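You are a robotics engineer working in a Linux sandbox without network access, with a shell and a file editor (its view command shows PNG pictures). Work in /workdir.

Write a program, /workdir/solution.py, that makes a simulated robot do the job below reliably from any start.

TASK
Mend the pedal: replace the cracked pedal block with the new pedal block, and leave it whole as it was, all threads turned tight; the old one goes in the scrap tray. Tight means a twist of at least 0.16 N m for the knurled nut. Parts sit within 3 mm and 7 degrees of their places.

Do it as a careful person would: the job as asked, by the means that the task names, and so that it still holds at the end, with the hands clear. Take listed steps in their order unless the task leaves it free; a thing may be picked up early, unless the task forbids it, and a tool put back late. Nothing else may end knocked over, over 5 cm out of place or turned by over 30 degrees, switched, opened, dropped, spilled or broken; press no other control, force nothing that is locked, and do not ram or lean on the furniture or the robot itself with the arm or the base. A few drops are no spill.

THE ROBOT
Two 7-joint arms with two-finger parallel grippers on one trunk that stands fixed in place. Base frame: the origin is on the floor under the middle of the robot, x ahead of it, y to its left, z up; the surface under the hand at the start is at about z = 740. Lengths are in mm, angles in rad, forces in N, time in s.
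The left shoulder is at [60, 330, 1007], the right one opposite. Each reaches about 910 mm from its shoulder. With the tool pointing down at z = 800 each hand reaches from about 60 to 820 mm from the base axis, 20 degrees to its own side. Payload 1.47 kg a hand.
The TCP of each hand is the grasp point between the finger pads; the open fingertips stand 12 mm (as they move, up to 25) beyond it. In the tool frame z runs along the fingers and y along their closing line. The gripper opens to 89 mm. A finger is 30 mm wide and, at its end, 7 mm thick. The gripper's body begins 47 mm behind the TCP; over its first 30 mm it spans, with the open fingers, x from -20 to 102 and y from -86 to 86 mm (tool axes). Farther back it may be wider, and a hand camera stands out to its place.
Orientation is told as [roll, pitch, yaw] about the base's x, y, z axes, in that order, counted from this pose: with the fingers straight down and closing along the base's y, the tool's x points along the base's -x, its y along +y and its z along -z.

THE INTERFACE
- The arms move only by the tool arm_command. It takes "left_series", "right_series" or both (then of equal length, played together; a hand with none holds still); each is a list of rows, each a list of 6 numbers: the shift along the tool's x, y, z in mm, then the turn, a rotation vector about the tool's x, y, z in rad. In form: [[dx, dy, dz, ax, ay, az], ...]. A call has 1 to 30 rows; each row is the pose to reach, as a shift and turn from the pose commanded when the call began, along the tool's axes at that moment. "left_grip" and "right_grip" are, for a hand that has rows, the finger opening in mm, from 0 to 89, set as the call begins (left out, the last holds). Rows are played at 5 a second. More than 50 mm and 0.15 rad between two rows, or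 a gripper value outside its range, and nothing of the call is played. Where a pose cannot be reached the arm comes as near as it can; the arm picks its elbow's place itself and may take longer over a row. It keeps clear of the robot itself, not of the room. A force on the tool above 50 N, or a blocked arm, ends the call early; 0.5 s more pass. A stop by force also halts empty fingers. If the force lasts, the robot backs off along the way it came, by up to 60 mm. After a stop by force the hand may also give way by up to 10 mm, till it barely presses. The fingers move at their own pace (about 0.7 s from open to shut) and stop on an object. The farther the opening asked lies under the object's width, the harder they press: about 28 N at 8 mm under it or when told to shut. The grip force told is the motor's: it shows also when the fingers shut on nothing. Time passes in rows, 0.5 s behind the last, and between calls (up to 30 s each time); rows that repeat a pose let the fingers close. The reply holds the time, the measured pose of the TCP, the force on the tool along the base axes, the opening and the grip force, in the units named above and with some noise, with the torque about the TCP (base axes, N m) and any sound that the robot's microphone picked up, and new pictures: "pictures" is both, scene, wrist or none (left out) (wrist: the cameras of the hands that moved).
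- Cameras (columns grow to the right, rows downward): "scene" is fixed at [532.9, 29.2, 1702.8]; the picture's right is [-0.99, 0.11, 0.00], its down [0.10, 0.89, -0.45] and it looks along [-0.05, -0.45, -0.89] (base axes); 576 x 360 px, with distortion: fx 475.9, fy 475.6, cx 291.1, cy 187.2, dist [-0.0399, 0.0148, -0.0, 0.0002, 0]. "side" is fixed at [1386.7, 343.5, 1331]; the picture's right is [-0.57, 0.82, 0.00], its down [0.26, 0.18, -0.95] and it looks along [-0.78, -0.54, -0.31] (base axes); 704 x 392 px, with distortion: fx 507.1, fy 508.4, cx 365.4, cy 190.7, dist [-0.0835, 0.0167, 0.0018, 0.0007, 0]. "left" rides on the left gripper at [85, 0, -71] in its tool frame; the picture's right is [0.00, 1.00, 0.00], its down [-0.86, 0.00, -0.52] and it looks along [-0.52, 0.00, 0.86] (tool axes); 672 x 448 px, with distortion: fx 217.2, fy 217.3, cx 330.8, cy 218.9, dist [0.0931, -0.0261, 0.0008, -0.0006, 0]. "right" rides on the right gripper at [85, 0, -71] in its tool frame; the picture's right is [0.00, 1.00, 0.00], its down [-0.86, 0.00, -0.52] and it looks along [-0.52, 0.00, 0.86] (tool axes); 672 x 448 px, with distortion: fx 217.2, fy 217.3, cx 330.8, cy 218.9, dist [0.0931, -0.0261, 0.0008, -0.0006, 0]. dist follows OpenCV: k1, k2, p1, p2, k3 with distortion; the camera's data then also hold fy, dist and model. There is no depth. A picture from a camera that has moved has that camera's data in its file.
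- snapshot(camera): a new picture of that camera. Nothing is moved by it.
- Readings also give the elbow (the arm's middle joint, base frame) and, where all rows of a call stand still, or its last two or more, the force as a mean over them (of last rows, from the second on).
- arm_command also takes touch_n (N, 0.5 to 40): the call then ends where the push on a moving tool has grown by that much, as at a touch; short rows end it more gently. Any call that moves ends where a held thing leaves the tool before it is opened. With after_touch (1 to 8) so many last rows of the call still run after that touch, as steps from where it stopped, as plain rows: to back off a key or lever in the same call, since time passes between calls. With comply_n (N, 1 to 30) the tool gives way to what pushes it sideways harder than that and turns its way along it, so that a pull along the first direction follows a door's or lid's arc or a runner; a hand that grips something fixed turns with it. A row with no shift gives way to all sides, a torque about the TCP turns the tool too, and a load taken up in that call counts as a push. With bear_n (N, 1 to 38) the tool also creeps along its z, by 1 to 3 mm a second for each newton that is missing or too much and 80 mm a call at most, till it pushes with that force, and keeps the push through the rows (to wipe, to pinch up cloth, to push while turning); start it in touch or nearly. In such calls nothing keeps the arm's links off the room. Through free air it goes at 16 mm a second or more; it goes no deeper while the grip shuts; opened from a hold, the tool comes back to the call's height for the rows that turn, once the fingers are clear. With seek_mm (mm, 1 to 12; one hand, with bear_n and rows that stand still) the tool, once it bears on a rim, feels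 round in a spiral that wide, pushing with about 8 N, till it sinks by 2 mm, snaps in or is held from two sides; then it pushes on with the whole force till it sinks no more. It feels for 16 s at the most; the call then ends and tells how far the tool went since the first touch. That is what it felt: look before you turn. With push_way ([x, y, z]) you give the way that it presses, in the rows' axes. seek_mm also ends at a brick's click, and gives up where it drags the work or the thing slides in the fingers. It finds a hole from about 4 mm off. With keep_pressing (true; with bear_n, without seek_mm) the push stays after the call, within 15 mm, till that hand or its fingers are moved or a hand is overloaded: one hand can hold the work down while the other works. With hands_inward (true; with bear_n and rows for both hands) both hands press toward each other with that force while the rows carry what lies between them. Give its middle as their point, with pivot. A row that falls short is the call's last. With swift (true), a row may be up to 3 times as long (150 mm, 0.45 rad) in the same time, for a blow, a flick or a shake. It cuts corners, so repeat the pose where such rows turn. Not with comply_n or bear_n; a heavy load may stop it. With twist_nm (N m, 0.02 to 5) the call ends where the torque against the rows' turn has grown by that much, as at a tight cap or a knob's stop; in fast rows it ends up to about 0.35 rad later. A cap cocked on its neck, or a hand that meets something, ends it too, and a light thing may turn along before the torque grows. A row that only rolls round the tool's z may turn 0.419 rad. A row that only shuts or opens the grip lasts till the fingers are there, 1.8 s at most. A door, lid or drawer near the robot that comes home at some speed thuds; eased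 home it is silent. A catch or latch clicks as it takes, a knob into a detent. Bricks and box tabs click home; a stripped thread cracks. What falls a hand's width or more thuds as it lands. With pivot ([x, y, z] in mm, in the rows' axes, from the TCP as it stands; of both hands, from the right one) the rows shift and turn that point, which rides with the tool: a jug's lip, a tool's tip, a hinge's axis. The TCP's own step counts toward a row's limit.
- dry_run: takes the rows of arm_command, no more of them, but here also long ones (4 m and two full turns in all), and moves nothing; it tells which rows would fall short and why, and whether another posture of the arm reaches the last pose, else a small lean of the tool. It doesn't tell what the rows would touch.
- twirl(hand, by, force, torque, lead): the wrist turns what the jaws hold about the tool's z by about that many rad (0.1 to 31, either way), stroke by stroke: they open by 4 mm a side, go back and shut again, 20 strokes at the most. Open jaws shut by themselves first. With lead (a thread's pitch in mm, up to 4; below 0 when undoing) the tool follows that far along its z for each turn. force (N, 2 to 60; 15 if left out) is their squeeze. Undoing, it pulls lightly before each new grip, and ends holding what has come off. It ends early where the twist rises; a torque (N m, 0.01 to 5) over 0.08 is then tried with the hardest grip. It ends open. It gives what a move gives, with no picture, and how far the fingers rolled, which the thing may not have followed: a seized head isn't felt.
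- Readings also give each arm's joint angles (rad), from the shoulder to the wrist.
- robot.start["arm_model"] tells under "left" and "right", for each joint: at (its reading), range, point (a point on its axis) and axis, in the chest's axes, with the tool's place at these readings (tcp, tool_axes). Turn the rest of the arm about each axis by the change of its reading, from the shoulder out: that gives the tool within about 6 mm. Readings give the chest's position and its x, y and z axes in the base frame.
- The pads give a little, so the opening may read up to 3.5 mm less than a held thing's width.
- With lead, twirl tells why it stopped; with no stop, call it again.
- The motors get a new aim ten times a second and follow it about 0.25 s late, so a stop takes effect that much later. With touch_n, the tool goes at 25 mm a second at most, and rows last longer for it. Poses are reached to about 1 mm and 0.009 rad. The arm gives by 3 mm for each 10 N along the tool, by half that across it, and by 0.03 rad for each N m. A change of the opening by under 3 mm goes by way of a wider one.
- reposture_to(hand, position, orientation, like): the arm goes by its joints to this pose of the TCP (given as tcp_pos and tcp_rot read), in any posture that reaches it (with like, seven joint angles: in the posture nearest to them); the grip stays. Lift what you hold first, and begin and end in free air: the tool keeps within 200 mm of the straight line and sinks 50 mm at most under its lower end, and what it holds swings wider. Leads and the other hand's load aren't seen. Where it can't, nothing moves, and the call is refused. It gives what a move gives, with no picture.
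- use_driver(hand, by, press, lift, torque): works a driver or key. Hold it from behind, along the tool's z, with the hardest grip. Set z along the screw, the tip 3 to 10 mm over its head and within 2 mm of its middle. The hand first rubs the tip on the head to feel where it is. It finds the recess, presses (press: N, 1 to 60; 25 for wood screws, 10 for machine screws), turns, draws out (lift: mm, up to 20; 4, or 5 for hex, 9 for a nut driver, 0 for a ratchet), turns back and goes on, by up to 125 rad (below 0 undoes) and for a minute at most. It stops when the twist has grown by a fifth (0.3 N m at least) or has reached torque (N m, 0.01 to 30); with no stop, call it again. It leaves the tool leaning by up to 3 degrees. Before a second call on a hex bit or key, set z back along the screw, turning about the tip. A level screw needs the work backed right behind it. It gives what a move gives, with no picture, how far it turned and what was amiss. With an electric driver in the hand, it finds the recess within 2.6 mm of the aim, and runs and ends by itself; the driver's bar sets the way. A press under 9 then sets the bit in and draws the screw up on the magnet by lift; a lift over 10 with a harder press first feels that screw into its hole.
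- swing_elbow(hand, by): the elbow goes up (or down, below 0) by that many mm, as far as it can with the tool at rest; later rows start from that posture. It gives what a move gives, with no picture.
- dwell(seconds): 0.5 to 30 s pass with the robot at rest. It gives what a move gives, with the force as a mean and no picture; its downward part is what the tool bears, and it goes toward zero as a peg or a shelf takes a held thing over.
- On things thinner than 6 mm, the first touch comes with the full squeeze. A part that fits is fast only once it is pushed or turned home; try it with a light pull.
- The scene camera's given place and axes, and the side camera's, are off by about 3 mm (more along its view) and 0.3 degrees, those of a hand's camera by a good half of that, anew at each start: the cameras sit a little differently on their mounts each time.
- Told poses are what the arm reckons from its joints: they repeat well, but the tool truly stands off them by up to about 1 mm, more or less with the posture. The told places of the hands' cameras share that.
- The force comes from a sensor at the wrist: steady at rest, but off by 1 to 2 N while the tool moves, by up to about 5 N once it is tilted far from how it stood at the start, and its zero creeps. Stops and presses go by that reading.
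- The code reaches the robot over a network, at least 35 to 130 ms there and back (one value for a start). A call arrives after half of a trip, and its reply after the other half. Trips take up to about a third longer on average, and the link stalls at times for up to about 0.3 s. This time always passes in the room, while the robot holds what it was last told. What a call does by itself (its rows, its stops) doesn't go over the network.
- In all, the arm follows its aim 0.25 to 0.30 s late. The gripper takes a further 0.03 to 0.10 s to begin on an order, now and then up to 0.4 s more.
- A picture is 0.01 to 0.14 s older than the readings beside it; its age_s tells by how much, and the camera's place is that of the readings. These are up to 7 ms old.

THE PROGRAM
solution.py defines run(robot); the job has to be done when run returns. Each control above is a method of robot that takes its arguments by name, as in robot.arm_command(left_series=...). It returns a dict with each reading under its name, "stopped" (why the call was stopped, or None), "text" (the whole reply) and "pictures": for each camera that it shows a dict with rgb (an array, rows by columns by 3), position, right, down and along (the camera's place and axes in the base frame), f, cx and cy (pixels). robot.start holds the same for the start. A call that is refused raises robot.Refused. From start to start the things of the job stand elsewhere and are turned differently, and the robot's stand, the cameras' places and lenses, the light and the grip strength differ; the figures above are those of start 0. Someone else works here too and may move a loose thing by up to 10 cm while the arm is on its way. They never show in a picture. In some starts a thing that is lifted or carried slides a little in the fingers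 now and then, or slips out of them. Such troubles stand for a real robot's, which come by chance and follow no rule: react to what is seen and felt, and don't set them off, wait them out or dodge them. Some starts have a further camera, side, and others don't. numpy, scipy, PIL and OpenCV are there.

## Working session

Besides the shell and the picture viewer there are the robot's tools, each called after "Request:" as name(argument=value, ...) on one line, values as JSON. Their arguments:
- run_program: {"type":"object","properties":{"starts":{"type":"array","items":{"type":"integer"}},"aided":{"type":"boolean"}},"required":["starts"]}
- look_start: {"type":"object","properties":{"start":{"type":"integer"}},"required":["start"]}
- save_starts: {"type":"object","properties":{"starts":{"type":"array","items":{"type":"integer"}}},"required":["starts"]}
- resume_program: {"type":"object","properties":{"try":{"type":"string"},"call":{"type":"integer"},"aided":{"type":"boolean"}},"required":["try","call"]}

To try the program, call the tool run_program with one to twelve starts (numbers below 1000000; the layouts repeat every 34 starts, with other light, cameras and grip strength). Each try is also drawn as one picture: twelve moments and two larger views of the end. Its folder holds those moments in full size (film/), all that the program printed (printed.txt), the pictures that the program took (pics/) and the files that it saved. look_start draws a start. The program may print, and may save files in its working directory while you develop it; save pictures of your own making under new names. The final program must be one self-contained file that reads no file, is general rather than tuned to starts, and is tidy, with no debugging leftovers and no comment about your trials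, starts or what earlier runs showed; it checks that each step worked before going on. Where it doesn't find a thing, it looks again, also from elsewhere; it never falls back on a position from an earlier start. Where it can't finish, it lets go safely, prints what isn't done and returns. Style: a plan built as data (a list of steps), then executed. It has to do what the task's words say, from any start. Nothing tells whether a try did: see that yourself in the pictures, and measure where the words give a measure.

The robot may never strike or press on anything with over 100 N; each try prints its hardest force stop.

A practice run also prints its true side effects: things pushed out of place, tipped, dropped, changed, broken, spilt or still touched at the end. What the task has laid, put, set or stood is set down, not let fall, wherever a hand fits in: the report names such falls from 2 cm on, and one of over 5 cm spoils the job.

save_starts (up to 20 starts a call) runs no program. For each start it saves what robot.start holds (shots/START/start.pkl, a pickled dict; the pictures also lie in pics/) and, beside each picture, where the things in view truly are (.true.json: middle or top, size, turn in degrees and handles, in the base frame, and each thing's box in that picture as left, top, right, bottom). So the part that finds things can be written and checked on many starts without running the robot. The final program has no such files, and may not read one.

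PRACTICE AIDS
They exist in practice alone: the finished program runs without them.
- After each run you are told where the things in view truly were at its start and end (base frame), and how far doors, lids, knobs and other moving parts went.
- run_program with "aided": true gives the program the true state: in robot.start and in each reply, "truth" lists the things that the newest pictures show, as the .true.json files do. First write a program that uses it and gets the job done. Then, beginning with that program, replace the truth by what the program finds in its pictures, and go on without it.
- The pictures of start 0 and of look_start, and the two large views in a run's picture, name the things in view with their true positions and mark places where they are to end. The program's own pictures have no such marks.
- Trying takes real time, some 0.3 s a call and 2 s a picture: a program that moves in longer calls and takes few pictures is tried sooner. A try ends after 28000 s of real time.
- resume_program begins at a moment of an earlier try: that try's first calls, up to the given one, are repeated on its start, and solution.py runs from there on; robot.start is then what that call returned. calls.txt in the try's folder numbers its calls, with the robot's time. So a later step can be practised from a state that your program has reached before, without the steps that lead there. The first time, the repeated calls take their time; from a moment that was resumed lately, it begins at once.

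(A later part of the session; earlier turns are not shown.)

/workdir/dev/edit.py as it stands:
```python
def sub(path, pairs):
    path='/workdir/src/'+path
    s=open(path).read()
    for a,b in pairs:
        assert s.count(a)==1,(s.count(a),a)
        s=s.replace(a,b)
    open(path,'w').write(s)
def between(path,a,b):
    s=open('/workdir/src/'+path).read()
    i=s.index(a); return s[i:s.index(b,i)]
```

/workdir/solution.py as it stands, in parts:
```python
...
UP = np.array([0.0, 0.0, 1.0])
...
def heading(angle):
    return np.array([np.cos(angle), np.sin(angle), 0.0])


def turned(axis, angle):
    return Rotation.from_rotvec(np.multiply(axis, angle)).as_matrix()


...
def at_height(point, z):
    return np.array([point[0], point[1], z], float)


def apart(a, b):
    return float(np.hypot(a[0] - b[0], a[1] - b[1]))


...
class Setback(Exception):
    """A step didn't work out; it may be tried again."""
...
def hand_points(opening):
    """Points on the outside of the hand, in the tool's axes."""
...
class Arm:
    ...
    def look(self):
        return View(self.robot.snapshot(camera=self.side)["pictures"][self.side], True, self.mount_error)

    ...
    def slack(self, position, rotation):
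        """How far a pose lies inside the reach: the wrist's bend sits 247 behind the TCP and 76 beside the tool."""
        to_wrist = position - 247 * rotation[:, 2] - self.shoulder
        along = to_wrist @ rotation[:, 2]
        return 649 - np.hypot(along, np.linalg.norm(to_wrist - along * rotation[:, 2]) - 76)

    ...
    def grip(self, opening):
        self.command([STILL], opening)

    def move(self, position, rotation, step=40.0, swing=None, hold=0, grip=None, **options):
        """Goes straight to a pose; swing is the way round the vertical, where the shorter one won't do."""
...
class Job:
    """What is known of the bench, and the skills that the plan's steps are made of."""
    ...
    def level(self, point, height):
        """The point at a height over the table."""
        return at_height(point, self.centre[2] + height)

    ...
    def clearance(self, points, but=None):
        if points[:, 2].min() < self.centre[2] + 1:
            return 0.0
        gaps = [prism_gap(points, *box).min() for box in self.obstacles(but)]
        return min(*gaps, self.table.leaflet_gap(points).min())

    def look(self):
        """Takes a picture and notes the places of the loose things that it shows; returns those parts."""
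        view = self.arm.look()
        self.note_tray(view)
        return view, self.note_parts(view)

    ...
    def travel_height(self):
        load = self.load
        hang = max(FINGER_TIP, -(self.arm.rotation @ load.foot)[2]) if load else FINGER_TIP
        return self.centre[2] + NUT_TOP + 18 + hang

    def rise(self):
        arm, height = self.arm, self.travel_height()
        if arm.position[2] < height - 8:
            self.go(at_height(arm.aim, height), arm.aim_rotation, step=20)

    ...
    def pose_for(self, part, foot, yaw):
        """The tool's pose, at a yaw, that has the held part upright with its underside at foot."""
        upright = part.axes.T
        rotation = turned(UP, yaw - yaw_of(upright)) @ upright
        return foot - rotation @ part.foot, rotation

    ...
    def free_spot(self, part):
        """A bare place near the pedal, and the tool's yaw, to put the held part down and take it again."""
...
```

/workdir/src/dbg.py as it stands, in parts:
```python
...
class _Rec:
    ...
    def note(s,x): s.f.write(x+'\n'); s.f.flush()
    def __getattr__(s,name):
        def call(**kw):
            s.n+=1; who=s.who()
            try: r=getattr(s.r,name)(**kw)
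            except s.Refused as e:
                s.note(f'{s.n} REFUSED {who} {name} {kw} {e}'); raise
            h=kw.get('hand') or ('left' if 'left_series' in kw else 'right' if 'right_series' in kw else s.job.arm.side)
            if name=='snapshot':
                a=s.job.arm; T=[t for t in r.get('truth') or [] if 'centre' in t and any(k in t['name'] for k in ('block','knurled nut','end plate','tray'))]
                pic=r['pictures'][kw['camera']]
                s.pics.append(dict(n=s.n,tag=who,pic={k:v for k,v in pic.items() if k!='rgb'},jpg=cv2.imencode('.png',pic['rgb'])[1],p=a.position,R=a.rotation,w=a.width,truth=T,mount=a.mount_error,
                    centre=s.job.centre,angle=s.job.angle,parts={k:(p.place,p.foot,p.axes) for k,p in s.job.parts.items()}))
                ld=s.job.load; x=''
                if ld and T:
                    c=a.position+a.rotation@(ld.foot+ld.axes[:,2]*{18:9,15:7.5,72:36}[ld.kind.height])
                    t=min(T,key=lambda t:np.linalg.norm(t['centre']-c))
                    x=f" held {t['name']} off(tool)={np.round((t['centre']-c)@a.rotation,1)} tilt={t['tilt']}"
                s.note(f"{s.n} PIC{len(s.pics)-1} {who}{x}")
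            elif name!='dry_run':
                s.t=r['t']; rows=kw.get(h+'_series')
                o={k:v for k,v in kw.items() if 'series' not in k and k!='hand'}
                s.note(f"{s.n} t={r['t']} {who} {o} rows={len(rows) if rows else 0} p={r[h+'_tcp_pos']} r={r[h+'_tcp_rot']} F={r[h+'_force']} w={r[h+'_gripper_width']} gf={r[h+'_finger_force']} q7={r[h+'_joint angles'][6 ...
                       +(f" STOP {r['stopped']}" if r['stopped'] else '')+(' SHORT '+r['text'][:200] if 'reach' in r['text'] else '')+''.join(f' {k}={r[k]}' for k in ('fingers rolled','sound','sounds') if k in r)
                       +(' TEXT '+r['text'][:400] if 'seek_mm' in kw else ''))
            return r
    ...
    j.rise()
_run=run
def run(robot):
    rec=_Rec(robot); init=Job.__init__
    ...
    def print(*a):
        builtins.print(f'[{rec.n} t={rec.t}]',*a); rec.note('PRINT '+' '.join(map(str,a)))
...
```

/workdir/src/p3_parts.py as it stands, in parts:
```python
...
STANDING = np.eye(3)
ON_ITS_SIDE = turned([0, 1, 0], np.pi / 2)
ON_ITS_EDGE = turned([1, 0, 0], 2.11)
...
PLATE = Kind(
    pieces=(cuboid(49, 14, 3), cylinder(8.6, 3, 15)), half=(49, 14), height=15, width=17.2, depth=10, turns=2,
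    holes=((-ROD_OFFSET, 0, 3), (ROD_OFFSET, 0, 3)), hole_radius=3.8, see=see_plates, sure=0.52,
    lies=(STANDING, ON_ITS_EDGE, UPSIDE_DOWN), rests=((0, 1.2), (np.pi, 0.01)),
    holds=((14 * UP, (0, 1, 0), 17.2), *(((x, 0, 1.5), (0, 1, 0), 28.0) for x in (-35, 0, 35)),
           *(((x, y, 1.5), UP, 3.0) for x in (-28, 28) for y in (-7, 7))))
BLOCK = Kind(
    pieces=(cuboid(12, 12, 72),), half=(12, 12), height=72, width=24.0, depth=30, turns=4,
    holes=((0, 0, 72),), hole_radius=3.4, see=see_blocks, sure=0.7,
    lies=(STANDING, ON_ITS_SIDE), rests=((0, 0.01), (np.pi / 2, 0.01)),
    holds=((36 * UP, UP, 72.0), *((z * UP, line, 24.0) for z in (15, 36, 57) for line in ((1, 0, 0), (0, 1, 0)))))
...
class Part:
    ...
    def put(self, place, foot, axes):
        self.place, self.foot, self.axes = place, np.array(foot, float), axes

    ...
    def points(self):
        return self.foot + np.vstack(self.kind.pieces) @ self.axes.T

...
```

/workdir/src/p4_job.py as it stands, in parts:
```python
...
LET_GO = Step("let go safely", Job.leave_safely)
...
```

```bash
cd /workdir && python - <<'E'
import sys; sys.path.insert(0,'dev')
from edit import *
sub('p3_parts.py',[("lies=(STANDING, ON_ITS_SIDE), rests","lies=(STANDING, LEANING, ON_ITS_SIDE), rests"),
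("ON_ITS_SIDE = turned","LEANING = turned([0, 1, 0], 1.1)\nON_ITS_SIDE = turned")])
sub('dbg.py',[("ld.foot+ld.axes[:,2]*{18:9,15:7.5,72:36}[ld.kind.height]","ld.middle"),
("if name!='dry_run'" if 0 else "                s.note(f\"{s.n} PIC{len(s.pics)-1} {who}{x}\")",
"""                elif T and 'look_round' in who:
                    t=min(T,key=lambda t:apart(t['centre'],a.position)); x=f" under {t['name']} {t['centre']} tilt={t['tilt']}"
                s.note(f"{s.n} PIC{len(s.pics)-1} {who}{x}")"""),
("_run=run\n","""_ff=Job.find_fallen
def _find_fallen(job,part):
    _ff(job,part)
    T=[t for e in job.robot.pics[-3:] for t in e['truth']]
    t=min(T,key=lambda t:np.linalg.norm(t['centre']-part.middle),default=None)
    print('FOUND',part.name,part.place,'tilt %.0f'%np.degrees(np.arccos(part.axes[2,2].clip(-1,1))),t and (t['name'][:7],t['tilt'],np.round(part.middle-t['centre']).astype(int).tolist()))
Job.find_fallen=_find_fallen
_bo=Job.bring_over_seat
def _bring(job,part,yaw):
    _bo(job,part,yaw); keep=job.arm.reading
    if 'truth' in job.robot.start: job.arm.look()
Job.bring_over_seat=_bring
_run=run
""")])
E
python dev/t_fallen.py cracked | cut -d'|' -f2 | tr '\n' ';'; python dev/t_fallen.py new | cut -d'|' -f2 | tr '\n' ';'
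cat > dev/drop2.py <<'E'


# ======== development only: deliberate drops, to try the recovery ========
_travel=Job.travel
DROPPED=set(); TUMBLE=0.6
def _dropping_travel(job,point,rotation,grip=None,height=0.0):
    part,arm=job.load,job.arm
    if part and part.name not in DROPPED:
        DROPPED.add(part.name)
        rng=np.random.default_rng(int(job.centre[0]*100)+len(part.name)+ord(part.name[0]))
        job.rise()
        if rng.random()<TUMBLE:
            spot,yaw=job.free_spot(part)
            _travel(job,*job.pose_for(part,spot,yaw)); base=arm.aim_rotation
            for _ in range(200):
                axis=base[:,0]*rng.choice([-1,1]) if part.kind is PLATE else heading(rng.uniform(0,6.3))
                rot=turned(axis,rng.uniform(0.8,1.05) if part.kind is not BLOCK else 0.6)@base
                p=spot-at_height(rot@part.middle,(part.points@rot[2]).min())+rng.uniform(*{18:(35,60),15:(45,80),72:(10,20)}[part.kind.height])*UP
                if job.clearance(p+hand_points(40)@rot.T)>15 and (p+hand_points(40)@rot.T)[:,2].min()>spot[2]+10 and arm.slack(p,rot)>10:
                    arm.move(at_height(p,arm.aim[2]),rot); arm.move(p,rot,step=15); break
            arm.grip(part.kind.width+25); print('TUMBLE',part.name)
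        else:
            p=at_height(arm.position+rng.uniform(0.4,1.0)*(point-arm.position),job.travel_height())
            if part.name=='new block': p=at_height(arm.position+rng.uniform(0,0.5)*(point-arm.position),job.travel_height())
            rot=turned(heading(rng.uniform(0,6.3)),rng.uniform(0.03,0.25))@arm.aim_rotation
            arm.move(p,rot); arm.grip(part.kind.width+4); print('DROP',part.name)
        part.put('lost',job.level(arm.position,0),STANDING)
        raise Setback('dropped')
    _travel(job,point,rotation,grip,height)
Job.travel=_dropping_travel
GONE=set()
_attempt=attempt
def attempt(job,step):
    if step.arguments and step.arguments[0] in GONE: return True
    if 'screw on' in step.what and GONE or 'tighten' in step.what or 'check the' in step.what: return True
    ok=_attempt(job,step)
    if not ok and step.arguments:
        GONE.add(step.arguments[0]); _attempt(job,LET_GO); print('GONE',step.what); return True
    return ok
ATTEMPTS=4
E
cat src/p?_*.py dev/drop2.py src/dbg.py > solution.py && python -m py_compile solution.py && wc -l solution.py
```

```text
 near 0.88 [-0. -0.  0.] t90; near 1.48 [-0.  0.  1.] t90; near 0.55 [-3.  1. -0.] t90; near 1.10 [0. 2. 0.] t90; near 0.84 [5. 0. 0.] t90; near 1.33 [1. 1. 1.] t61; near 1.56 [2. 1. 1.] t90; near 1.40 [ 0. -2.  1.] t71; near 1.49 [-2.  0. -0.] t63; near 1.15 [1. 1. 1.] t63; near 1.30 [ 1.  0. -1.] t90; near 1.59 [-0.  1. -0.] t90; near 1.11 [-1.  1. -2.] t90; near 1.60 [ 0. -0.  0.] t90; near 1.35 [1. 2. 7.] t80; near 0.93 [ -3. -13.  -9.] t90; near 1.46 [-1.  0.  3.] t90; near 1.43 [-1.  2. -0.] t65;1770 solution.py
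```

Request:
run_program(starts=[117,118,119,120,122,124,126,127,128,129,130,131], aided=true)

```text
start 117: the program ran to its end; ended at 913 s after 549 calls; force stops 0; side effects: none; picture: runs/017_start117/film.png
truly, at the start (base frame, mm): pedal block middle [490.0, 583.0, 826.0], turned -90.0 degrees; pedal block middle [534.0, 686.0, 776.0], turned 33.0 degrees; pedal barrel middle [490.0, 550.0, 825.0], turned -90.0 degrees; pedal end plate middle [490.0, 550.0, 870.0], turned -90.0 degrees; knurled nut middle [490.0, 583.0, 874.0], turned -90.0 degrees; knurled nut middle [490.0, 517.0, 874.0], turned -90.0 degrees; cracked pedal block middle [490.0, 517.0, 826.0], turned -90.0 degrees; scrap tray top [386.0, 356.0, 744.0], turned -93.0 degrees; scrap tray middle [386.0, 356.0, 755.0], turned -93.0 degrees
truly, at the end (base frame, mm): pedal block middle [490.0, 583.0, 826.0], turned -90.0 degrees; pedal block middle [490.0, 517.0, 826.0], turned -180.0 degrees; pedal barrel middle [490.0, 550.0, 825.0], turned -90.0 degrees; pedal end plate middle [490.0, 550.0, 870.0], turned 90.0 degrees; knurled nut middle [372.0, 620.0, 749.0], turned 17.0 degrees; knurled nut middle [437.0, 528.0, 749.0], turned -1.0 degrees; cracked pedal block middle [388.0, 351.0, 756.0], turned 99.0 degrees; scrap tray top [386.0, 355.0, 744.0], turned -93.0 degrees; scrap tray middle [386.0, 355.0, 755.0], turned -93.0 degrees; leaflet middle [681.0, 513.0, 873.0], turned -94.0 degrees; saddle washer middle [417.0, 868.0, 758.0], turned -90.0 degrees; rubber pad middle [480.0, 868.0, 755.0], turned -90.0 degrees; saddle wing nut middle [354.0, 868.0, 760.0], turned 0.0 degrees; nose spacer middle [606.0, 868.0, 771.0], turned -90.0 degrees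; saddle washer middle [417.0, 932.0, 758.0], turned -90.0 degrees; rubber pad middle [480.0, 932.0, 755.0], turned -90.0 degrees
[46 t=100.2] TUMBLE first nut
[46 t=100.2] take off the first nut: dropped
[74 t=137.9] FOUND first nut fallen tilt 177 ('knurled', 180, [-1, 1, 2])
[118 t=210.9] FOUND first nut fallen tilt 90 ('knurled', 90, [0, -1, 1])
[162 t=290.7] FOUND first nut table tilt 0 ('knurled', 0, [0, 0, 0])
[191 t=368.2] TUMBLE second nut
[191 t=368.2] take off the second nut: dropped
[211 t=396.5] FOUND second nut table tilt 0 ('knurled', 180, [0, -1, 0])
[220 t=408.5] DROP end plate
[220 t=408.5] take off the end plate: dropped
[246 t=442.2] FOUND end plate table tilt 0 ('pedal e', 0, [1, 0, 0])
[256 t=460.8] DROP cracked block
[256 t=460.8] put the cracked block in the scrap tray: dropped
[282 t=494.5] FOUND cracked block fallen tilt 65 ('cracked', 60, [0, -1, 0])
[314 t=547.8] DROP new block
[314 t=547.8] put on the new block: dropped
[355 t=601.6] FOUND new block fallen tilt 90 ('pedal b', 90, [-2, 1, 2])
[398 t=669.9] FOUND new block fallen tilt 90 ('pedal b', 90, [0, -1, 0])
[441 t=740.0] FOUND new block table tilt 0 ('pedal b', 0, [0, -1, 0])
[515 t=844.0] screw on the second nut: the second nut stands where the hand can't take it as usual
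[521 t=860.9] screw on the second nut: the fingers missed the second nut
[541 t=892.7] FOUND second nut table tilt 0 ('knurled', 180, [0, 0, 0])
[541 t=892.7] screw on the second nut: the second nut stands where the hand can't take it as usual
[547 t=909.5] screw on the second nut: the fingers missed the second nut
[549 t=912.5] GONE screw on the second nut
[549 t=912.5] The pedal is mended, and the cracked block is in the scrap tray.

start 118: the program ran to its end; ended at 1433 s after 783 calls; force stops 0; side effects: none; picture: runs/017_start118/film.png
truly, at the start (base frame, mm): pedal block middle [653.0, 101.0, 826.0], turned -135.0 degrees; pedal block middle [716.0, 216.0, 776.0], turned -136.0 degrees; pedal barrel middle [629.0, 78.0, 825.0], turned -135.0 degrees; pedal end plate middle [629.0, 78.0, 870.0], turned -135.0 degrees; knurled nut middle [653.0, 101.0, 874.0], turned -135.0 degrees; knurled nut middle [606.0, 54.0, 874.0], turned -135.0 degrees; cracked pedal block middle [606.0, 54.0, 826.0], turned -135.0 degrees; scrap tray top [501.0, -11.0, 744.0], turned -131.0 degrees; scrap tray middle [501.0, -11.0, 755.0], turned -131.0 degrees
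truly, at the end (base frame, mm): pedal block middle [653.0, 101.0, 826.0], turned -135.0 degrees; pedal block middle [607.0, 54.0, 826.0], turned -45.0 degrees; pedal barrel middle [629.0, 78.0, 825.0], turned -135.0 degrees; pedal end plate middle [630.0, 78.0, 870.0], turned -135.0 degrees; knurled nut middle [653.0, 101.0, 874.0], turned -166.0 degrees; knurled nut middle [606.0, 54.0, 874.0], turned 97.0 degrees; cracked pedal block middle [485.0, -3.0, 756.0], turned 52.0 degrees; scrap tray top [502.0, -11.0, 744.0], turned -131.0 degrees; leaflet middle [752.0, -59.0, 873.0], turned -140.0 degrees; scrap tray middle [502.0, -11.0, 755.0], turned -131.0 degrees; rubber pad middle [847.0, 310.0, 755.0], turned -135.0 degrees; saddle washer middle [803.0, 354.0, 758.0], turned -135.0 degrees; nose spacer middle [936.0, 221.0, 771.0], turned -135.0 degrees; saddle wing nut middle [758.0, 399.0, 760.0], turned -45.0 degrees; rubber pad middle [892.0, 355.0, 755.0], turned -135.0 degrees; spring cup middle [937.0, 310.0, 754.0], turned -135.0 degrees
[45 t=102.5] take off the first nut: the first nut has left the fingers
[66 t=132.7] FOUND first nut fallen tilt 180 ('knurled', 180, [0, 0, 1])
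[109 t=205.3] FOUND first nut fallen tilt 93 ('knurled', 90, [0, 0, 1])
[117 t=223.2] take off the first nut: the first nut has left the fingers
[142 t=264.2] FOUND first nut fallen tilt 90 ('knurled', 90, [1, 0, 1])
[185 t=342.2] FOUND first nut table tilt 0 ('knurled', 0, [0, -1, 1])
[213 t=422.6] DROP second nut
[213 t=422.6] take off the second nut: dropped
[239 t=464.8] FOUND second nut fallen tilt 153 ('knurled', 49, [1, -3, 3])
[279 t=541.2] FOUND second nut fallen tilt 90 ('knurled', 90, [0, -1, 1])
[322 t=620.7] FOUND second nut table tilt 0 ('knurled', 0, [1, 0, 1])
[332 t=637.1] DROP end plate
[332 t=637.1] take off the end plate: dropped
[355 t=666.7] FOUND end plate fallen tilt 121 ('pedal e', 121, [2, 0, 3])
[395 t=737.0] FOUND end plate table tilt 0 ('pedal e', 0, [0, 0, 0])
[408 t=765.0] TUMBLE cracked block
[408 t=765.0] put the cracked block in the scrap tray: dropped
[434 t=804.9] FOUND cracked block fallen tilt 90 ('cracked', 90, [1, 0, 1])
[468 t=863.7] TUMBLE new block
[468 t=863.7] put on the new block: dropped
[494 t=904.5] FOUND new block fallen tilt 90 ('pedal b', 90, [1, -1, 1])
[538 t=980.6] FOUND new block table tilt 0 ('pedal b', 180, [0, 0, 1])
[551 t=997.8] put on the new block: the new block has left the fingers
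[577 t=1035.2] FOUND new block fallen tilt 90 ('pedal b', 90, [0, 0, 1])
[620 t=1106.6] FOUND new block fallen tilt 90 ('pedal b', 90, [0, 0, 1])
[663 t=1180.2] FOUND new block table tilt 0 None
[783 t=1432.7] The pedal is mended, and the cracked block is in the scrap tray.

start 119: the program ran to its end; ended at 995 s after 583 calls; force stops 0; side effects: pedal block worn was dropped, not set down; picture: runs/017_start119/film.png
truly, at the start (base frame, mm): pedal block middle [582.0, 101.0, 826.0], turned -135.0 degrees; pedal block middle [481.0, 237.0, 776.0], turned 79.0 degrees; pedal barrel middle [559.0, 78.0, 825.0], turned -135.0 degrees; pedal end plate middle [559.0, 78.0, 870.0], turned -135.0 degrees; knurled nut middle [582.0, 101.0, 874.0], turned -135.0 degrees; knurled nut middle [535.0, 54.0, 874.0], turned -135.0 degrees; cracked pedal block middle [535.0, 54.0, 826.0], turned -135.0 degrees; scrap tray top [449.0, -36.0, 744.0], turned -117.0 degrees; scrap tray middle [449.0, -36.0, 755.0], turned -117.0 degrees
truly, at the end (base frame, mm): pedal block middle [582.0, 101.0, 826.0], turned -135.0 degrees; pedal block middle [535.0, 54.0, 826.0], turned 135.0 degrees; pedal barrel middle [559.0, 78.0, 825.0], turned -135.0 degrees; pedal end plate middle [559.0, 78.0, 870.0], turned -135.0 degrees; knurled nut middle [619.0, 225.0, 749.0], turned 37.0 degrees; knurled nut middle [451.0, 150.0, 751.0], turned 69.0 degrees; cracked pedal block middle [495.0, 24.0, 783.0], turned -122.0 degrees; scrap tray top [441.0, -48.0, 744.0], turned -119.0 degrees; leaflet middle [738.0, -36.0, 873.0], turned -135.0 degrees; scrap tray middle [441.0, -48.0, 755.0], turned -119.0 degrees; rubber pad middle [776.0, 310.0, 755.0],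 turned -135.0 degrees; saddle washer middle [732.0, 354.0, 758.0], turned -135.0 degrees; nose spacer middle [866.0, 221.0, 771.0], turned -135.0 degrees; saddle wing nut middle [687.0, 399.0, 760.0], turned -45.0 degrees; rubber pad middle [822.0, 355.0, 755.0], turned -135.0 degrees; spring cup middle [866.0, 310.0, 754.0], turned -135.0 degrees
[48 t=108.1] TUMBLE first nut
[48 t=108.1] take off the first nut: dropped
[76 t=147.1] FOUND first nut fallen tilt 90 ('knurled', 90, [0, 1, 0])
[116 t=214.7] FOUND first nut fallen tilt 87 ('knurled', 90, [0, 0, 0])
[160 t=290.4] FOUND first nut table tilt 0 ('knurled', 0, [0, 0, -1])
[191 t=377.2] TUMBLE second nut
[191 t=377.2] take off the second nut: dropped
[219 t=418.8] FOUND second nut fallen tilt 90 ('knurled', 90, [1, 1, 0])
[228 t=440.3] take off the second nut: the second nut has left the fingers
[253 t=477.5] FOUND second nut fallen tilt 84 ('knurled', 90, [1, 0, 0])
[271 t=512.3] take off the second nut: row 1 steps farther than a row can; nothing moved
[297 t=555.0] FOUND second nut fallen tilt 96 ('knurled', 90, [0, 0, 0])
[339 t=625.0] FOUND second nut table tilt 0 ('knurled', 90, [0, 1, -3])
[352 t=646.1] TUMBLE end plate
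[352 t=646.1] take off the end plate: dropped
[380 t=688.1] FOUND end plate table tilt 0 ('pedal e', 0, [1, 1, -1])
[390 t=708.8] DROP cracked block
[390 t=708.8] put the cracked block in the scrap tray: dropped
[408 t=730.0] FOUND cracked block fallen tilt 63 ('cracked', 43, [-10, 5, -23])
[408 t=730.0] put the cracked block in the scrap tray: the hand has no way to the cracked block
[427 t=755.6] FOUND cracked block fallen tilt 63 ('cracked', 43, [-9, 5, -23])
[427 t=755.6] put the cracked block in the scrap tray: the hand has no way to the cracked block
[449 t=787.5] FOUND cracked block fallen tilt 63 ('cracked', 43, [-8, 6, -23])
[449 t=787.5] put the cracked block in the scrap tray: the hand has no way to the cracked block
[450 t=791.9] GONE put the cracked block in the scrap tray
[465 t=814.3] TUMBLE new block
[465 t=814.3] put on the new block: dropped
[491 t=854.6] FOUND new block fallen tilt 90 ('pedal b', 90, [0, 0, -1])
[535 t=925.8] FOUND new block table tilt 0 ('pedal b', 180, [1, 1, -1])
[583 t=994.7] The pedal is mended, and the cracked block is in the scrap tray.

start 120: the program ran to its end; ended at 1042 s after 620 calls; force stops 0; side effects: pedal block worn was dropped, not set down; picture: runs/017_start120/film.png
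truly, at the start (base frame, mm): pedal block middle [617.0, 136.0, 826.0], turned -135.0 degrees; pedal block middle [484.0, 155.0, 776.0], turned -86.0 degrees; pedal barrel middle [594.0, 113.0, 825.0], turned -135.0 degrees; pedal end plate middle [594.0, 113.0, 870.0], turned -135.0 degrees; knurled nut middle [617.0, 136.0, 874.0], turned -135.0 degrees; knurled nut middle [571.0, 90.0, 874.0], turned -135.0 degrees; cracked pedal block middle [571.0, 90.0, 826.0], turned -135.0 degrees; scrap tray top [457.0, 2.0, 744.0], turned -127.0 degrees; scrap tray middle [457.0, 2.0, 755.0], turned -127.0 degrees
truly, at the end (base frame, mm): pedal block middle [617.0, 136.0, 826.0], turned -135.0 degrees; pedal block middle [571.0, 90.0, 826.0], turned -45.0 degrees; pedal barrel middle [594.0, 113.0, 825.0], turned -135.0 degrees; pedal end plate middle [594.0, 113.0, 870.0], turned -135.0 degrees; knurled nut middle [621.0, 254.0, 749.0], turned 15.0 degrees; knurled nut middle [702.0, 221.0, 749.0], turned -20.0 degrees; cracked pedal block middle [563.0, 34.0, 752.0], turned -129.0 degrees; scrap tray top [457.0, 1.0, 744.0], turned -127.0 degrees; leaflet middle [748.0, 9.0, 873.0], turned -137.0 degrees; scrap tray middle [457.0, 1.0, 755.0], turned -127.0 degrees; rubber pad middle [812.0, 345.0, 755.0], turned -135.0 degrees; saddle washer middle [767.0, 390.0, 758.0], turned -135.0 degrees; nose spacer middle [901.0, 256.0, 771.0], turned -135.0 degrees; saddle wing nut middle [723.0, 434.0, 760.0], turned -45.0 degrees; rubber pad middle [857.0, 390.0, 755.0], turned -135.0 degrees; spring cup middle [902.0, 346.0, 754.0], turned -135.0 degrees
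[48 t=107.0] TUMBLE first nut
[48 t=107.0] take off the first nut: dropped
[76 t=147.5] FOUND first nut fallen tilt 84 ('knurled', 90, [-2, -1, 1])
[83 t=162.8] take off the first nut: the fingers missed the first nut
[111 t=206.4] FOUND first nut fallen tilt 79 ('knurled', 90, [-3, -1, 0])
[118 t=221.7] take off the first nut: the fingers missed the first nut
[146 t=266.0] FOUND first nut fallen tilt 90 ('knurled', 90, [0, 0, 0])
[190 t=341.8] FOUND first nut table tilt 0 ('knurled', 0, [0, 1, 0])
[221 t=428.7] TUMBLE second nut
[221 t=428.7] take off the second nut: dropped
[249 t=470.2] FOUND second nut fallen tilt 90 ('knurled', 49, [0, 3, 0])
[256 t=486.1] take off the second nut: the fingers missed the second nut
[283 t=525.1] FOUND second nut fallen tilt 90 ('knurled', 50, [1, 3, 0])
[290 t=541.2] take off the second nut: the fingers missed the second nut
[317 t=579.8] FOUND second nut fallen tilt 90 ('knurled', 90, [-1, 1, 0])
[361 t=655.0] FOUND second nut table tilt 0 ('knurled', 0, [0, 1, 0])
[374 t=675.8] TUMBLE end plate
[374 t=675.8] take off the end plate: dropped
[402 t=717.9] FOUND end plate table tilt 0 ('pedal e', 0, [0, 1, 0])
[412 t=736.2] DROP cracked block
[412 t=736.2] put the cracked block in the scrap tray: dropped
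[435 t=764.4] FOUND cracked block fallen tilt 90 ('scrap t', 0, [69, -55, -3])
[435 t=764.4] put the cracked block in the scrap tray: the hand has no way to the cracked block
[460 t=796.6] FOUND cracked block fallen tilt 90 ('scrap t', 0, [72, -52, -3])
[460 t=796.6] put the cracked block in the scrap tray: the hand has no way to the cracked block
[485 t=829.9] FOUND cracked block fallen tilt 90 ('cracked', 90, [-31, -83, 0])
[485 t=829.9] put the cracked block in the scrap tray: the hand has no way to the cracked block
[487 t=834.7] GONE put the cracked block in the scrap tray
[503 t=859.6] TUMBLE new block
[503 t=859.6] put on the new block: dropped
[529 t=897.5] FOUND new block fallen tilt 90 ('pedal b', 90, [-1, 1, 0])
[573 t=969.6] FOUND new block table tilt 0 ('pedal b', 0, [0, 2, 0])
[620 t=1041.7] The pedal is mended, and the cracked block is in the scrap tray.

start 122: the program ran to its end; ended at 791 s after 462 calls; force stops 0; side effects: none; picture: runs/017_start122/film.png
truly, at the start (base frame, mm): pedal block middle [582.0, 101.0, 826.0], turned -135.0 degrees; pedal block middle [485.0, 178.0, 776.0], turned 26.0 degrees; pedal barrel middle [559.0, 78.0, 825.0], turned -135.0 degrees; pedal end plate middle [559.0, 78.0, 870.0], turned -135.0 degrees; knurled nut middle [582.0, 101.0, 874.0], turned -135.0 degrees; knurled nut middle [535.0, 54.0, 874.0], turned -135.0 degrees; cracked pedal block middle [535.0, 54.0, 826.0], turned -135.0 degrees; scrap tray top [406.0, 61.0, 744.0], turned -164.0 degrees; scrap tray middle [406.0, 61.0, 755.0], turned -164.0 degrees; leaflet middle [686.0, -72.0, 873.0], turned -132.0 degrees
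truly, at the end (base frame, mm): pedal block middle [582.0, 101.0, 826.0], turned -135.0 degrees; pedal block middle [653.0, 270.0, 776.0], turned 146.0 degrees; pedal barrel middle [559.0, 78.0, 826.0], turned -135.0 degrees; pedal end plate middle [559.0, 78.0, 869.0], turned -134.0 degrees; knurled nut middle [654.0, 198.0, 749.0], turned -57.0 degrees; knurled nut middle [553.0, 177.0, 749.0], turned 2.0 degrees; cracked pedal block middle [403.0, 59.0, 756.0], turned 123.0 degrees; scrap tray top [406.0, 61.0, 744.0], turned -164.0 degrees; leaflet middle [687.0, -72.0, 873.0], turned -132.0 degrees; scrap tray middle [406.0, 61.0, 755.0], turned -164.0 degrees; rubber pad middle [776.0, 310.0, 755.0], turned -135.0 degrees; saddle washer middle [732.0, 354.0, 758.0], turned -135.0 degrees; nose spacer middle [866.0, 221.0, 771.0], turned -135.0 degrees; saddle wing nut middle [687.0, 399.0, 760.0], turned -45.0 degrees; rubber pad middle [822.0, 355.0, 755.0], turned -135.0 degrees; spring cup middle [866.0, 310.0, 754.0], turned -135.0 degrees
[45 t=102.1] DROP first nut
[45 t=102.1] take off the first nut: dropped
[71 t=141.8] FOUND first nut fallen tilt 90 ('knurled', 90, [0, -1, 0])
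[116 t=222.1] FOUND first nut table tilt 0 ('knurled', 0, [-1, -1, 0])
[144 t=300.8] DROP second nut
[144 t=300.8] take off the second nut: dropped
[170 t=336.8] FOUND second nut table tilt 0 ('knurled', 0, [-1, 0, 0])
[183 t=357.7] TUMBLE end plate
[183 t=357.7] take off the end plate: dropped
[211 t=400.3] FOUND end plate table tilt 0 ('pedal e', 0, [0, 0, -1])
[224 t=426.5] TUMBLE cracked block
[224 t=426.5] put the cracked block in the scrap tray: dropped
[250 t=465.6] FOUND cracked block fallen tilt 90 ('cracked', 90, [0, -1, 0])
[284 t=524.9] TUMBLE new block
[284 t=524.9] put on the new block: dropped
[309 t=555.4] FOUND new block fallen tilt 90 ('pedal b', 90, [0, 1, 0])
[363 t=646.3] put on the new block: the new block is nowhere to be seen
[399 t=698.0] put on the new block: the new block is nowhere to be seen
[435 t=752.0] put on the new block: the new block is nowhere to be seen
[436 t=756.1] GONE put on the new block
[462 t=790.9] The pedal is mended, and the cracked block is in the scrap tray.

start 124: the program ran to its end; ended at 1144 s after 667 calls; force stops 0; side effects: none; picture: runs/017_start124/film.png
truly, at the start (base frame, mm): pedal block middle [490.0, 583.0, 826.0], turned -90.0 degrees; pedal block middle [471.0, 659.0, 776.0], turned 36.0 degrees; pedal barrel middle [490.0, 550.0, 825.0], turned -90.0 degrees; pedal end plate middle [490.0, 550.0, 870.0], turned -90.0 degrees; knurled nut middle [490.0, 583.0, 874.0], turned -90.0 degrees; knurled nut middle [490.0, 517.0, 874.0], turned -90.0 degrees; cracked pedal block middle [490.0, 517.0, 826.0], turned -90.0 degrees; scrap tray top [387.0, 377.0, 744.0], turned -77.0 degrees; scrap tray middle [387.0, 377.0, 755.0], turned -77.0 degrees
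truly, at the end (base frame, mm): pedal block middle [490.0, 583.0, 826.0], turned -90.0 degrees; pedal block middle [490.0, 517.0, 826.0], turned 0.0 degrees; pedal barrel middle [490.0, 550.0, 825.0], turned -90.0 degrees; pedal end plate middle [491.0, 550.0, 870.0], turned 90.0 degrees; knurled nut middle [382.0, 621.0, 749.0], turned -154.0 degrees; knurled nut middle [417.0, 515.0, 749.0], turned 91.0 degrees; cracked pedal block middle [389.0, 372.0, 756.0], turned 108.0 degrees; scrap tray top [387.0, 377.0, 744.0], turned -77.0 degrees; scrap tray middle [387.0, 377.0, 755.0], turned -77.0 degrees; leaflet middle [652.0, 548.0, 873.0], turned -89.0 degrees; saddle wing nut middle [354.0, 868.0, 760.0], turned 0.0 degrees; saddle washer middle [417.0, 868.0, 758.0], turned -90.0 degrees; rubber pad middle [480.0, 868.0, 755.0], turned -90.0 degrees
[46 t=99.8] TUMBLE first nut
[46 t=99.8] take off the first nut: dropped
[74 t=142.2] FOUND first nut fallen tilt 180 ('knurled', 180, [0, 0, 2])
[117 t=218.2] FOUND first nut fallen tilt 87 ('knurled', 90, [-1, 0, 1])
[159 t=284.6] FOUND first nut fallen tilt 90 ('knurled', 90, [0, 1, 1])
[204 t=365.6] FOUND first nut table tilt 0 ('knurled', 0, [-1, 0, 1])
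[233 t=443.6] TUMBLE second nut
[233 t=443.6] take off the second nut: dropped
[307 t=556.1] FOUND second nut table tilt 0 ('knurled', 180, [-1, 1, 1])
[317 t=572.9] DROP end plate
[317 t=572.9] take off the end plate: dropped
[343 t=607.9] FOUND end plate fallen tilt 178 ('pedal e', 180, [-1, 1, 3])
[387 t=684.5] FOUND end plate table tilt 0 ('pedal e', 0, [-1, 1, 0])
[397 t=704.0] DROP cracked block
[397 t=704.0] put the cracked block in the scrap tray: dropped
[423 t=740.1] FOUND cracked block fallen tilt 90 ('cracked', 90, [0, 2, 1])
[455 t=795.2] DROP new block
[455 t=795.2] put on the new block: dropped
[479 t=826.1] FOUND new block fallen tilt 90 ('pedal b', 90, [-1, 1, 1])
[521 t=901.0] FOUND new block table tilt 0 ('pedal b', 180, [0, 1, 1])
[591 t=1008.7] screw on the second nut: the second nut doesn't keep its place
[616 t=1053.5] screw on the second nut: the second nut doesn't keep its place
[641 t=1098.2] screw on the second nut: the second nut doesn't keep its place
[666 t=1142.9] screw on the second nut: the second nut doesn't keep its place
[667 t=1144.0] GONE screw on the second nut
[667 t=1144.0] The pedal is mended, and the cracked block is in the scrap tray.

start 126: the program ran to its end; ended at 873 s after 492 calls; force stops 0; side effects: none; picture: runs/017_start126/film.png
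truly, at the start (base frame, mm): pedal block middle [617.0, 66.0, 826.0], turned -135.0 degrees; pedal block middle [689.0, 190.0, 776.0], turned 0.0 degrees; pedal barrel middle [594.0, 42.0, 825.0], turned -135.0 degrees; pedal end plate middle [594.0, 42.0, 870.0], turned -135.0 degrees; knurled nut middle [617.0, 66.0, 874.0], turned -135.0 degrees; knurled nut middle [571.0, 19.0, 874.0], turned -135.0 degrees; cracked pedal block middle [571.0, 19.0, 826.0], turned -135.0 degrees; scrap tray top [458.0, -38.0, 744.0], turned -136.0 degrees; scrap tray middle [458.0, -38.0, 755.0], turned -136.0 degrees
truly, at the end (base frame, mm): pedal block middle [617.0, 66.0, 826.0], turned -135.0 degrees; pedal block middle [571.0, 19.0, 826.0], turned 45.0 degrees; pedal barrel middle [594.0, 42.0, 825.0], turned -135.0 degrees; pedal end plate middle [595.0, 42.0, 870.0], turned -135.0 degrees; knurled nut middle [499.0, 116.0, 749.0], turned 156.0 degrees; knurled nut middle [546.0, 162.0, 749.0], turned -32.0 degrees; cracked pedal block middle [416.0, -30.0, 766.0], turned -114.0 degrees; scrap tray top [457.0, -38.0, 744.0], turned -135.0 degrees; leaflet middle [718.0, -91.0, 873.0], turned -132.0 degrees; scrap tray middle [457.0, -38.0, 755.0], turned -135.0 degrees; rubber pad middle [812.0, 274.0, 755.0], turned -135.0 degrees; saddle washer middle [767.0, 319.0, 758.0], turned -135.0 degrees; nose spacer middle [901.0, 185.0, 771.0], turned -135.0 degrees; saddle wing nut middle [723.0, 363.0, 760.0], turned -45.0 degrees; rubber pad middle [857.0, 320.0, 755.0], turned -135.0 degrees; spring cup middle [902.0, 275.0, 754.0], turned -135.0 degrees
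[48 t=107.5] TUMBLE first nut
[48 t=107.5] take off the first nut: dropped
[76 t=150.9] FOUND first nut fallen tilt 90 ('knurled', 90, [0, -1, 0])
[120 t=230.2] FOUND first nut table tilt 0 ('knurled', 0, [0, -1, 0])
[151 t=316.0] TUMBLE second nut
[151 t=316.0] take off the second nut: dropped
[179 t=358.2] FOUND second nut fallen tilt 51 ('knurled', 49, [0, -1, 0])
[221 t=438.1] FOUND second nut table tilt 0 ('knurled', 0, [0, 0, 0])
[231 t=453.9] DROP end plate
[231 t=453.9] take off the end plate: dropped
[254 t=485.2] FOUND end plate fallen tilt 121 ('pedal e', 121, [1, 1, 2])
[295 t=561.4] FOUND end plate table tilt 0 ('pedal e', 0, [0, 0, -1])
[305 t=582.0] DROP cracked block
[305 t=582.0] put the cracked block in the scrap tray: dropped
[331 t=618.5] FOUND cracked block fallen tilt 102 ('cracked', 80, [-1, 0, 0])
[338 t=635.2] put the cracked block in the scrap tray: the fingers missed the cracked block
[366 t=674.5] FOUND cracked block fallen tilt 80 ('cracked', 80, [0, -1, 2])
[366 t=674.5] put the cracked block in the scrap tray: the hand has no way to the cracked block
[394 t=715.5] FOUND cracked block fallen tilt 78 ('cracked', 80, [-1, -1, 0])
[401 t=731.9] put the cracked block in the scrap tray: the fingers missed the cracked block
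[403 t=735.0] GONE put the cracked block in the scrap tray
[417 t=758.7] TUMBLE new block
[417 t=758.7] put on the new block: dropped
[443 t=793.7] FOUND new block table tilt 0 ('pedal b', 0, [0, 0, 0])
[492 t=873.4] The pedal is mended, and the cracked block is in the scrap tray.

start 127: the program ran to its end; ended at 1050 s after 556 calls; force stops 0; side effects: none; picture: runs/017_start127/film.png
truly, at the start (base frame, mm): pedal block middle [582.0, 172.0, 826.0], turned -135.0 degrees; pedal block middle [593.0, 427.0, 776.0], turned 161.0 degrees; pedal barrel middle [559.0, 148.0, 825.0], turned -135.0 degrees; pedal end plate middle [559.0, 148.0, 870.0], turned -135.0 degrees; knurled nut middle [582.0, 172.0, 874.0], turned -135.0 degrees; knurled nut middle [535.0, 125.0, 874.0], turned -135.0 degrees; cracked pedal block middle [535.0, 125.0, 826.0], turned -135.0 degrees; scrap tray top [405.0, 64.0, 744.0], turned -147.0 degrees; scrap tray middle [405.0, 64.0, 755.0], turned -147.0 degrees
truly, at the end (base frame, mm): pedal block middle [582.0, 172.0, 826.0], turned -135.0 degrees; pedal block middle [536.0, 125.0, 826.0], turned 45.0 degrees; pedal barrel middle [559.0, 148.0, 825.0], turned -135.0 degrees; pedal end plate middle [558.0, 149.0, 870.0], turned -135.0 degrees; knurled nut middle [582.0, 172.0, 874.0], turned 78.0 degrees; knurled nut middle [535.0, 125.0, 874.0], turned 59.0 degrees; cracked pedal block middle [403.0, 58.0, 756.0], turned 37.0 degrees; scrap tray top [404.0, 67.0, 744.0], turned -146.0 degrees; leaflet middle [717.0, 48.0, 873.0], turned -133.0 degrees; scrap tray middle [404.0, 67.0, 755.0], turned -146.0 degrees; rubber pad middle [776.0, 380.0, 755.0], turned -135.0 degrees; saddle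 washer middle [732.0, 425.0, 758.0], turned -135.0 degrees; nose spacer middle [866.0, 291.0, 771.0], turned -135.0 degrees; saddle wing nut middle [687.0, 470.0, 760.0], turned -45.0 degrees; rubber pad middle [822.0, 426.0, 755.0], turned -135.0 degrees; spring cup middle [866.0, 381.0, 754.0], turned -135.0 degrees
[50 t=108.1] DROP first nut
[50 t=108.1] take off the first nut: dropped
[76 t=149.9] FOUND first nut fallen tilt 174 ('knurled', 180, [1, 1, 2])
[119 t=230.3] FOUND first nut fallen tilt 90 ('knurled', 90, [0, 0, 1])
[163 t=308.9] FOUND first nut table tilt 0 ('knurled', 0, [0, 1, 1])
[194 t=396.1] TUMBLE second nut
[194 t=396.1] take off the second nut: dropped
[222 t=440.8] FOUND second nut table tilt 0 ('knurled', 0, [0, 0, 1])
[235 t=462.7] TUMBLE end plate
[235 t=462.7] take off the end plate: dropped
[263 t=507.1] FOUND end plate table tilt 0 ('pedal e', 0, [0, 1, 1])
[273 t=527.3] DROP cracked block
[273 t=527.3] put the cracked block in the scrap tray: dropped
[299 t=565.2] FOUND cracked block fallen tilt 90 ('cracked', 90, [0, 0, 1])
[307 t=581.6] put the cracked block in the scrap tray: the cracked block has left the fingers
[334 t=619.9] FOUND cracked block fallen tilt 90 ('cracked', 90, [-1, -1, 1])
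[367 t=679.7] TUMBLE new block
[367 t=679.7] put on the new block: dropped
[393 t=720.2] FOUND new block fallen tilt 90 ('pedal b', 90, [1, 0, 1])
[436 t=793.5] FOUND new block table tilt 0 ('pedal b', 180, [1, 1, 1])
[556 t=1050.0] The pedal is mended, and the cracked block is in the scrap tray.

start 128: the program ran to its end; ended at 986 s after 585 calls; force stops 0; side effects: pedal block on the floor; picture: runs/017_start128/film.png
truly, at the start (base frame, mm): pedal block middle [617.0, 66.0, 826.0], turned -135.0 degrees; pedal block middle [607.0, 149.0, 776.0], turned 165.0 degrees; pedal barrel middle [594.0, 42.0, 825.0], turned -135.0 degrees; pedal end plate middle [594.0, 42.0, 870.0], turned -135.0 degrees; knurled nut middle [617.0, 66.0, 874.0], turned -135.0 degrees; knurled nut middle [571.0, 19.0, 874.0], turned -135.0 degrees; cracked pedal block middle [571.0, 19.0, 826.0], turned -135.0 degrees; scrap tray top [396.0, -4.0, 744.0], turned -130.0 degrees; scrap tray middle [396.0, -4.0, 755.0], turned -130.0 degrees
truly, at the end (base frame, mm): pedal block middle [617.0, 66.0, 826.0], turned -135.0 degrees; pedal block middle [313.0, 741.0, 12.0], turned 8.0 degrees; pedal barrel middle [594.0, 42.0, 826.0], turned -135.0 degrees; pedal end plate middle [594.0, 42.0, 869.0], turned -135.0 degrees; knurled nut middle [480.0, 89.0, 751.0], turned -114.0 degrees; knurled nut middle [701.0, 200.0, 749.0], turned 165.0 degrees; cracked pedal block middle [387.0, -8.0, 780.0], turned 48.0 degrees; scrap tray top [396.0, -4.0, 744.0], turned -130.0 degrees; leaflet middle [749.0, -52.0, 873.0], turned -132.0 degrees; scrap tray middle [396.0, -4.0, 755.0], turned -130.0 degrees; rubber pad middle [812.0, 274.0, 755.0], turned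 -135.0 degrees; saddle washer middle [767.0, 319.0, 758.0], turned -135.0 degrees; nose spacer middle [901.0, 185.0, 771.0], turned -135.0 degrees; saddle wing nut middle [723.0, 363.0, 760.0], turned -45.0 degrees; rubber pad middle [857.0, 320.0, 755.0], turned -135.0 degrees; spring cup middle [902.0, 275.0, 754.0], turned -135.0 degrees
[48 t=106.2] TUMBLE first nut
[48 t=106.2] take off the first nut: dropped
[76 t=146.7] FOUND first nut fallen tilt 93 ('knurled', 90, [-1, -1, 0])
[117 t=214.5] FOUND first nut table tilt 0 ('knurled', 90, [1, -2, -2])
[148 t=298.6] TUMBLE second nut
[148 t=298.6] take off the second nut: dropped
[176 t=339.0] FOUND second nut fallen tilt 90 ('knurled', 90, [0, -2, 0])
[220 t=416.4] FOUND second nut table tilt 0 ('knurled', 0, [0, 0, 0])
[230 t=432.6] DROP end plate
[230 t=432.6] take off the end plate: dropped
[256 t=470.1] FOUND end plate fallen tilt 167 ('pedal e', 15, [-3, -2, -11])
[299 t=546.5] FOUND end plate fallen tilt 121 ('pedal e', 121, [0, 0, 2])
[341 t=619.5] FOUND end plate table tilt 0 ('pedal e', 0, [0, 0, -1])
[354 t=644.5] TUMBLE cracked block
[354 t=644.5] put the cracked block in the scrap tray: dropped
[379 t=678.6] FOUND cracked block table tilt 0 ('cracked', 0, [1, 0, 0])
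[412 t=737.0] DROP new block
[412 t=737.0] put on the new block: dropped
[467 t=813.1] put on the new block: the new block is nowhere to be seen
[503 t=866.5] put on the new block: the new block is nowhere to be seen
[558 t=949.5] put on the new block: the new block is nowhere to be seen
[559 t=953.5] GONE put on the new block
[585 t=986.3] The pedal is mended, and the cracked block is in the scrap tray.

start 129: the program ran to its end; ended at 981 s after 515 calls; force stops 0; side effects: none; picture: runs/017_start129/film.png
truly, at the start (base frame, mm): pedal block middle [540.0, 533.0, 826.0], turned -90.0 degrees; pedal block middle [463.0, 598.0, 776.0], turned -119.0 degrees; pedal barrel middle [540.0, 500.0, 825.0], turned -90.0 degrees; pedal end plate middle [540.0, 500.0, 870.0], turned -90.0 degrees; knurled nut middle [540.0, 533.0, 874.0], turned -90.0 degrees; knurled nut middle [540.0, 467.0, 874.0], turned -90.0 degrees; cracked pedal block middle [540.0, 467.0, 826.0], turned -90.0 degrees; scrap tray top [492.0, 327.0, 744.0], turned -102.0 degrees; scrap tray middle [492.0, 327.0, 755.0], turned -102.0 degrees
truly, at the end (base frame, mm): pedal block middle [540.0, 533.0, 826.0], turned -90.0 degrees; pedal block middle [541.0, 467.0, 826.0], turned 0.0 degrees; pedal barrel middle [540.0, 500.0, 825.0], turned -90.0 degrees; pedal end plate middle [540.0, 501.0, 870.0], turned -90.0 degrees; knurled nut middle [540.0, 533.0, 874.0], turned 27.0 degrees; knurled nut middle [540.0, 467.0, 874.0], turned -3.0 degrees; cracked pedal block middle [492.0, 330.0, 756.0], turned 75.0 degrees; scrap tray top [492.0, 327.0, 744.0], turned -102.0 degrees; leaflet middle [733.0, 498.0, 873.0], turned -86.0 degrees; scrap tray middle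 [492.0, 327.0, 755.0], turned -102.0 degrees; nose spacer middle [656.0, 818.0, 771.0], turned -90.0 degrees; saddle wing nut middle [404.0, 818.0, 760.0], turned 0.0 degrees; rubber pad middle [530.0, 882.0, 755.0], turned -90.0 degrees; spring cup middle [593.0, 882.0, 754.0], turned -90.0 degrees; coil spring middle [656.0, 882.0, 769.0], turned -90.0 degrees; saddle wing nut middle [404.0, 882.0, 760.0], turned 0.0 degrees
[49 t=110.8] TUMBLE first nut
[49 t=110.8] take off the first nut: dropped
[76 t=153.3] FOUND first nut table tilt 0 ('knurled', 0, [0, 0, 1])
[102 t=226.2] DROP second nut
[102 t=226.2] take off the second nut: dropped
[128 t=266.5] FOUND second nut fallen tilt 180 ('knurled', 180, [0, 0, 3])
[171 t=349.3] FOUND second nut fallen tilt 84 ('knurled', 90, [0, 0, 1])
[214 t=428.6] FOUND second nut table tilt 0 ('knurled', 0, [1, 0, 1])
[227 t=451.4] TUMBLE end plate
[227 t=451.4] take off the end plate: dropped
[255 t=494.5] FOUND end plate table tilt 0 ('pedal e', 0, [0, 0, 0])
[265 t=514.4] DROP cracked block
[265 t=514.4] put the cracked block in the scrap tray: dropped
[288 t=548.4] FOUND cracked block fallen tilt 90 ('cracked', 90, [-1, 3, 1])
[324 t=612.9] TUMBLE new block
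[324 t=612.9] put on the new block: dropped
[350 t=654.2] FOUND new block fallen tilt 90 ('pedal b', 90, [0, 1, 1])
[394 t=729.5] FOUND new block table tilt 0 ('pedal b', 0, [1, 1, 1])
[515 t=980.8] The pedal is mended, and the cracked block is in the scrap tray.

start 130: the program ran to its end; ended at 1247 s after 724 calls; force stops 0; side effects: seat nut was pushed out of place; picture: runs/017_start130/film.png
truly, at the start (base frame, mm): pedal block middle [582.0, 101.0, 826.0], turned -135.0 degrees; pedal block middle [626.0, 173.0, 776.0], turned -150.0 degrees; pedal barrel middle [559.0, 78.0, 825.0], turned -135.0 degrees; pedal end plate middle [559.0, 78.0, 870.0], turned -135.0 degrees; knurled nut middle [582.0, 101.0, 874.0], turned -135.0 degrees; knurled nut middle [535.0, 54.0, 874.0], turned -135.0 degrees; cracked pedal block middle [535.0, 54.0, 826.0], turned -135.0 degrees; scrap tray top [408.0, 15.0, 744.0], turned -125.0 degrees; scrap tray middle [408.0, 15.0, 755.0], turned -125.0 degrees; leaflet middle [729.0, -43.0, 873.0], turned -136.0 degrees
truly, at the end (base frame, mm): pedal block middle [582.0, 101.0, 826.0], turned -135.0 degrees; pedal block middle [667.0, 257.0, 776.0], turned -36.0 degrees; pedal barrel middle [559.0, 78.0, 826.0], turned -135.0 degrees; pedal end plate middle [559.0, 78.0, 869.0], turned -135.0 degrees; knurled nut middle [473.0, 185.0, 749.0], turned 21.0 degrees; knurled nut middle [533.0, 220.0, 749.0], turned 96.0 degrees; cracked pedal block middle [408.0, 11.0, 780.0], turned 51.0 degrees; scrap tray top [408.0, 15.0, 744.0], turned -125.0 degrees; leaflet middle [729.0, -44.0, 873.0], turned -136.0 degrees; scrap tray middle [408.0, 15.0, 755.0], turned -125.0 degrees; rubber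 pad middle [776.0, 310.0, 755.0], turned -135.0 degrees; saddle washer middle [732.0, 354.0, 758.0], turned -135.0 degrees; nose spacer middle [865.0, 221.0, 771.0], turned -135.0 degrees; saddle wing nut middle [694.0, 409.0, 760.0], turned -14.0 degrees; rubber pad middle [822.0, 355.0, 755.0], turned -135.0 degrees; spring cup middle [866.0, 310.0, 754.0], turned -135.0 degrees
[48 t=108.0] TUMBLE first nut
[48 t=108.0] take off the first nut: dropped
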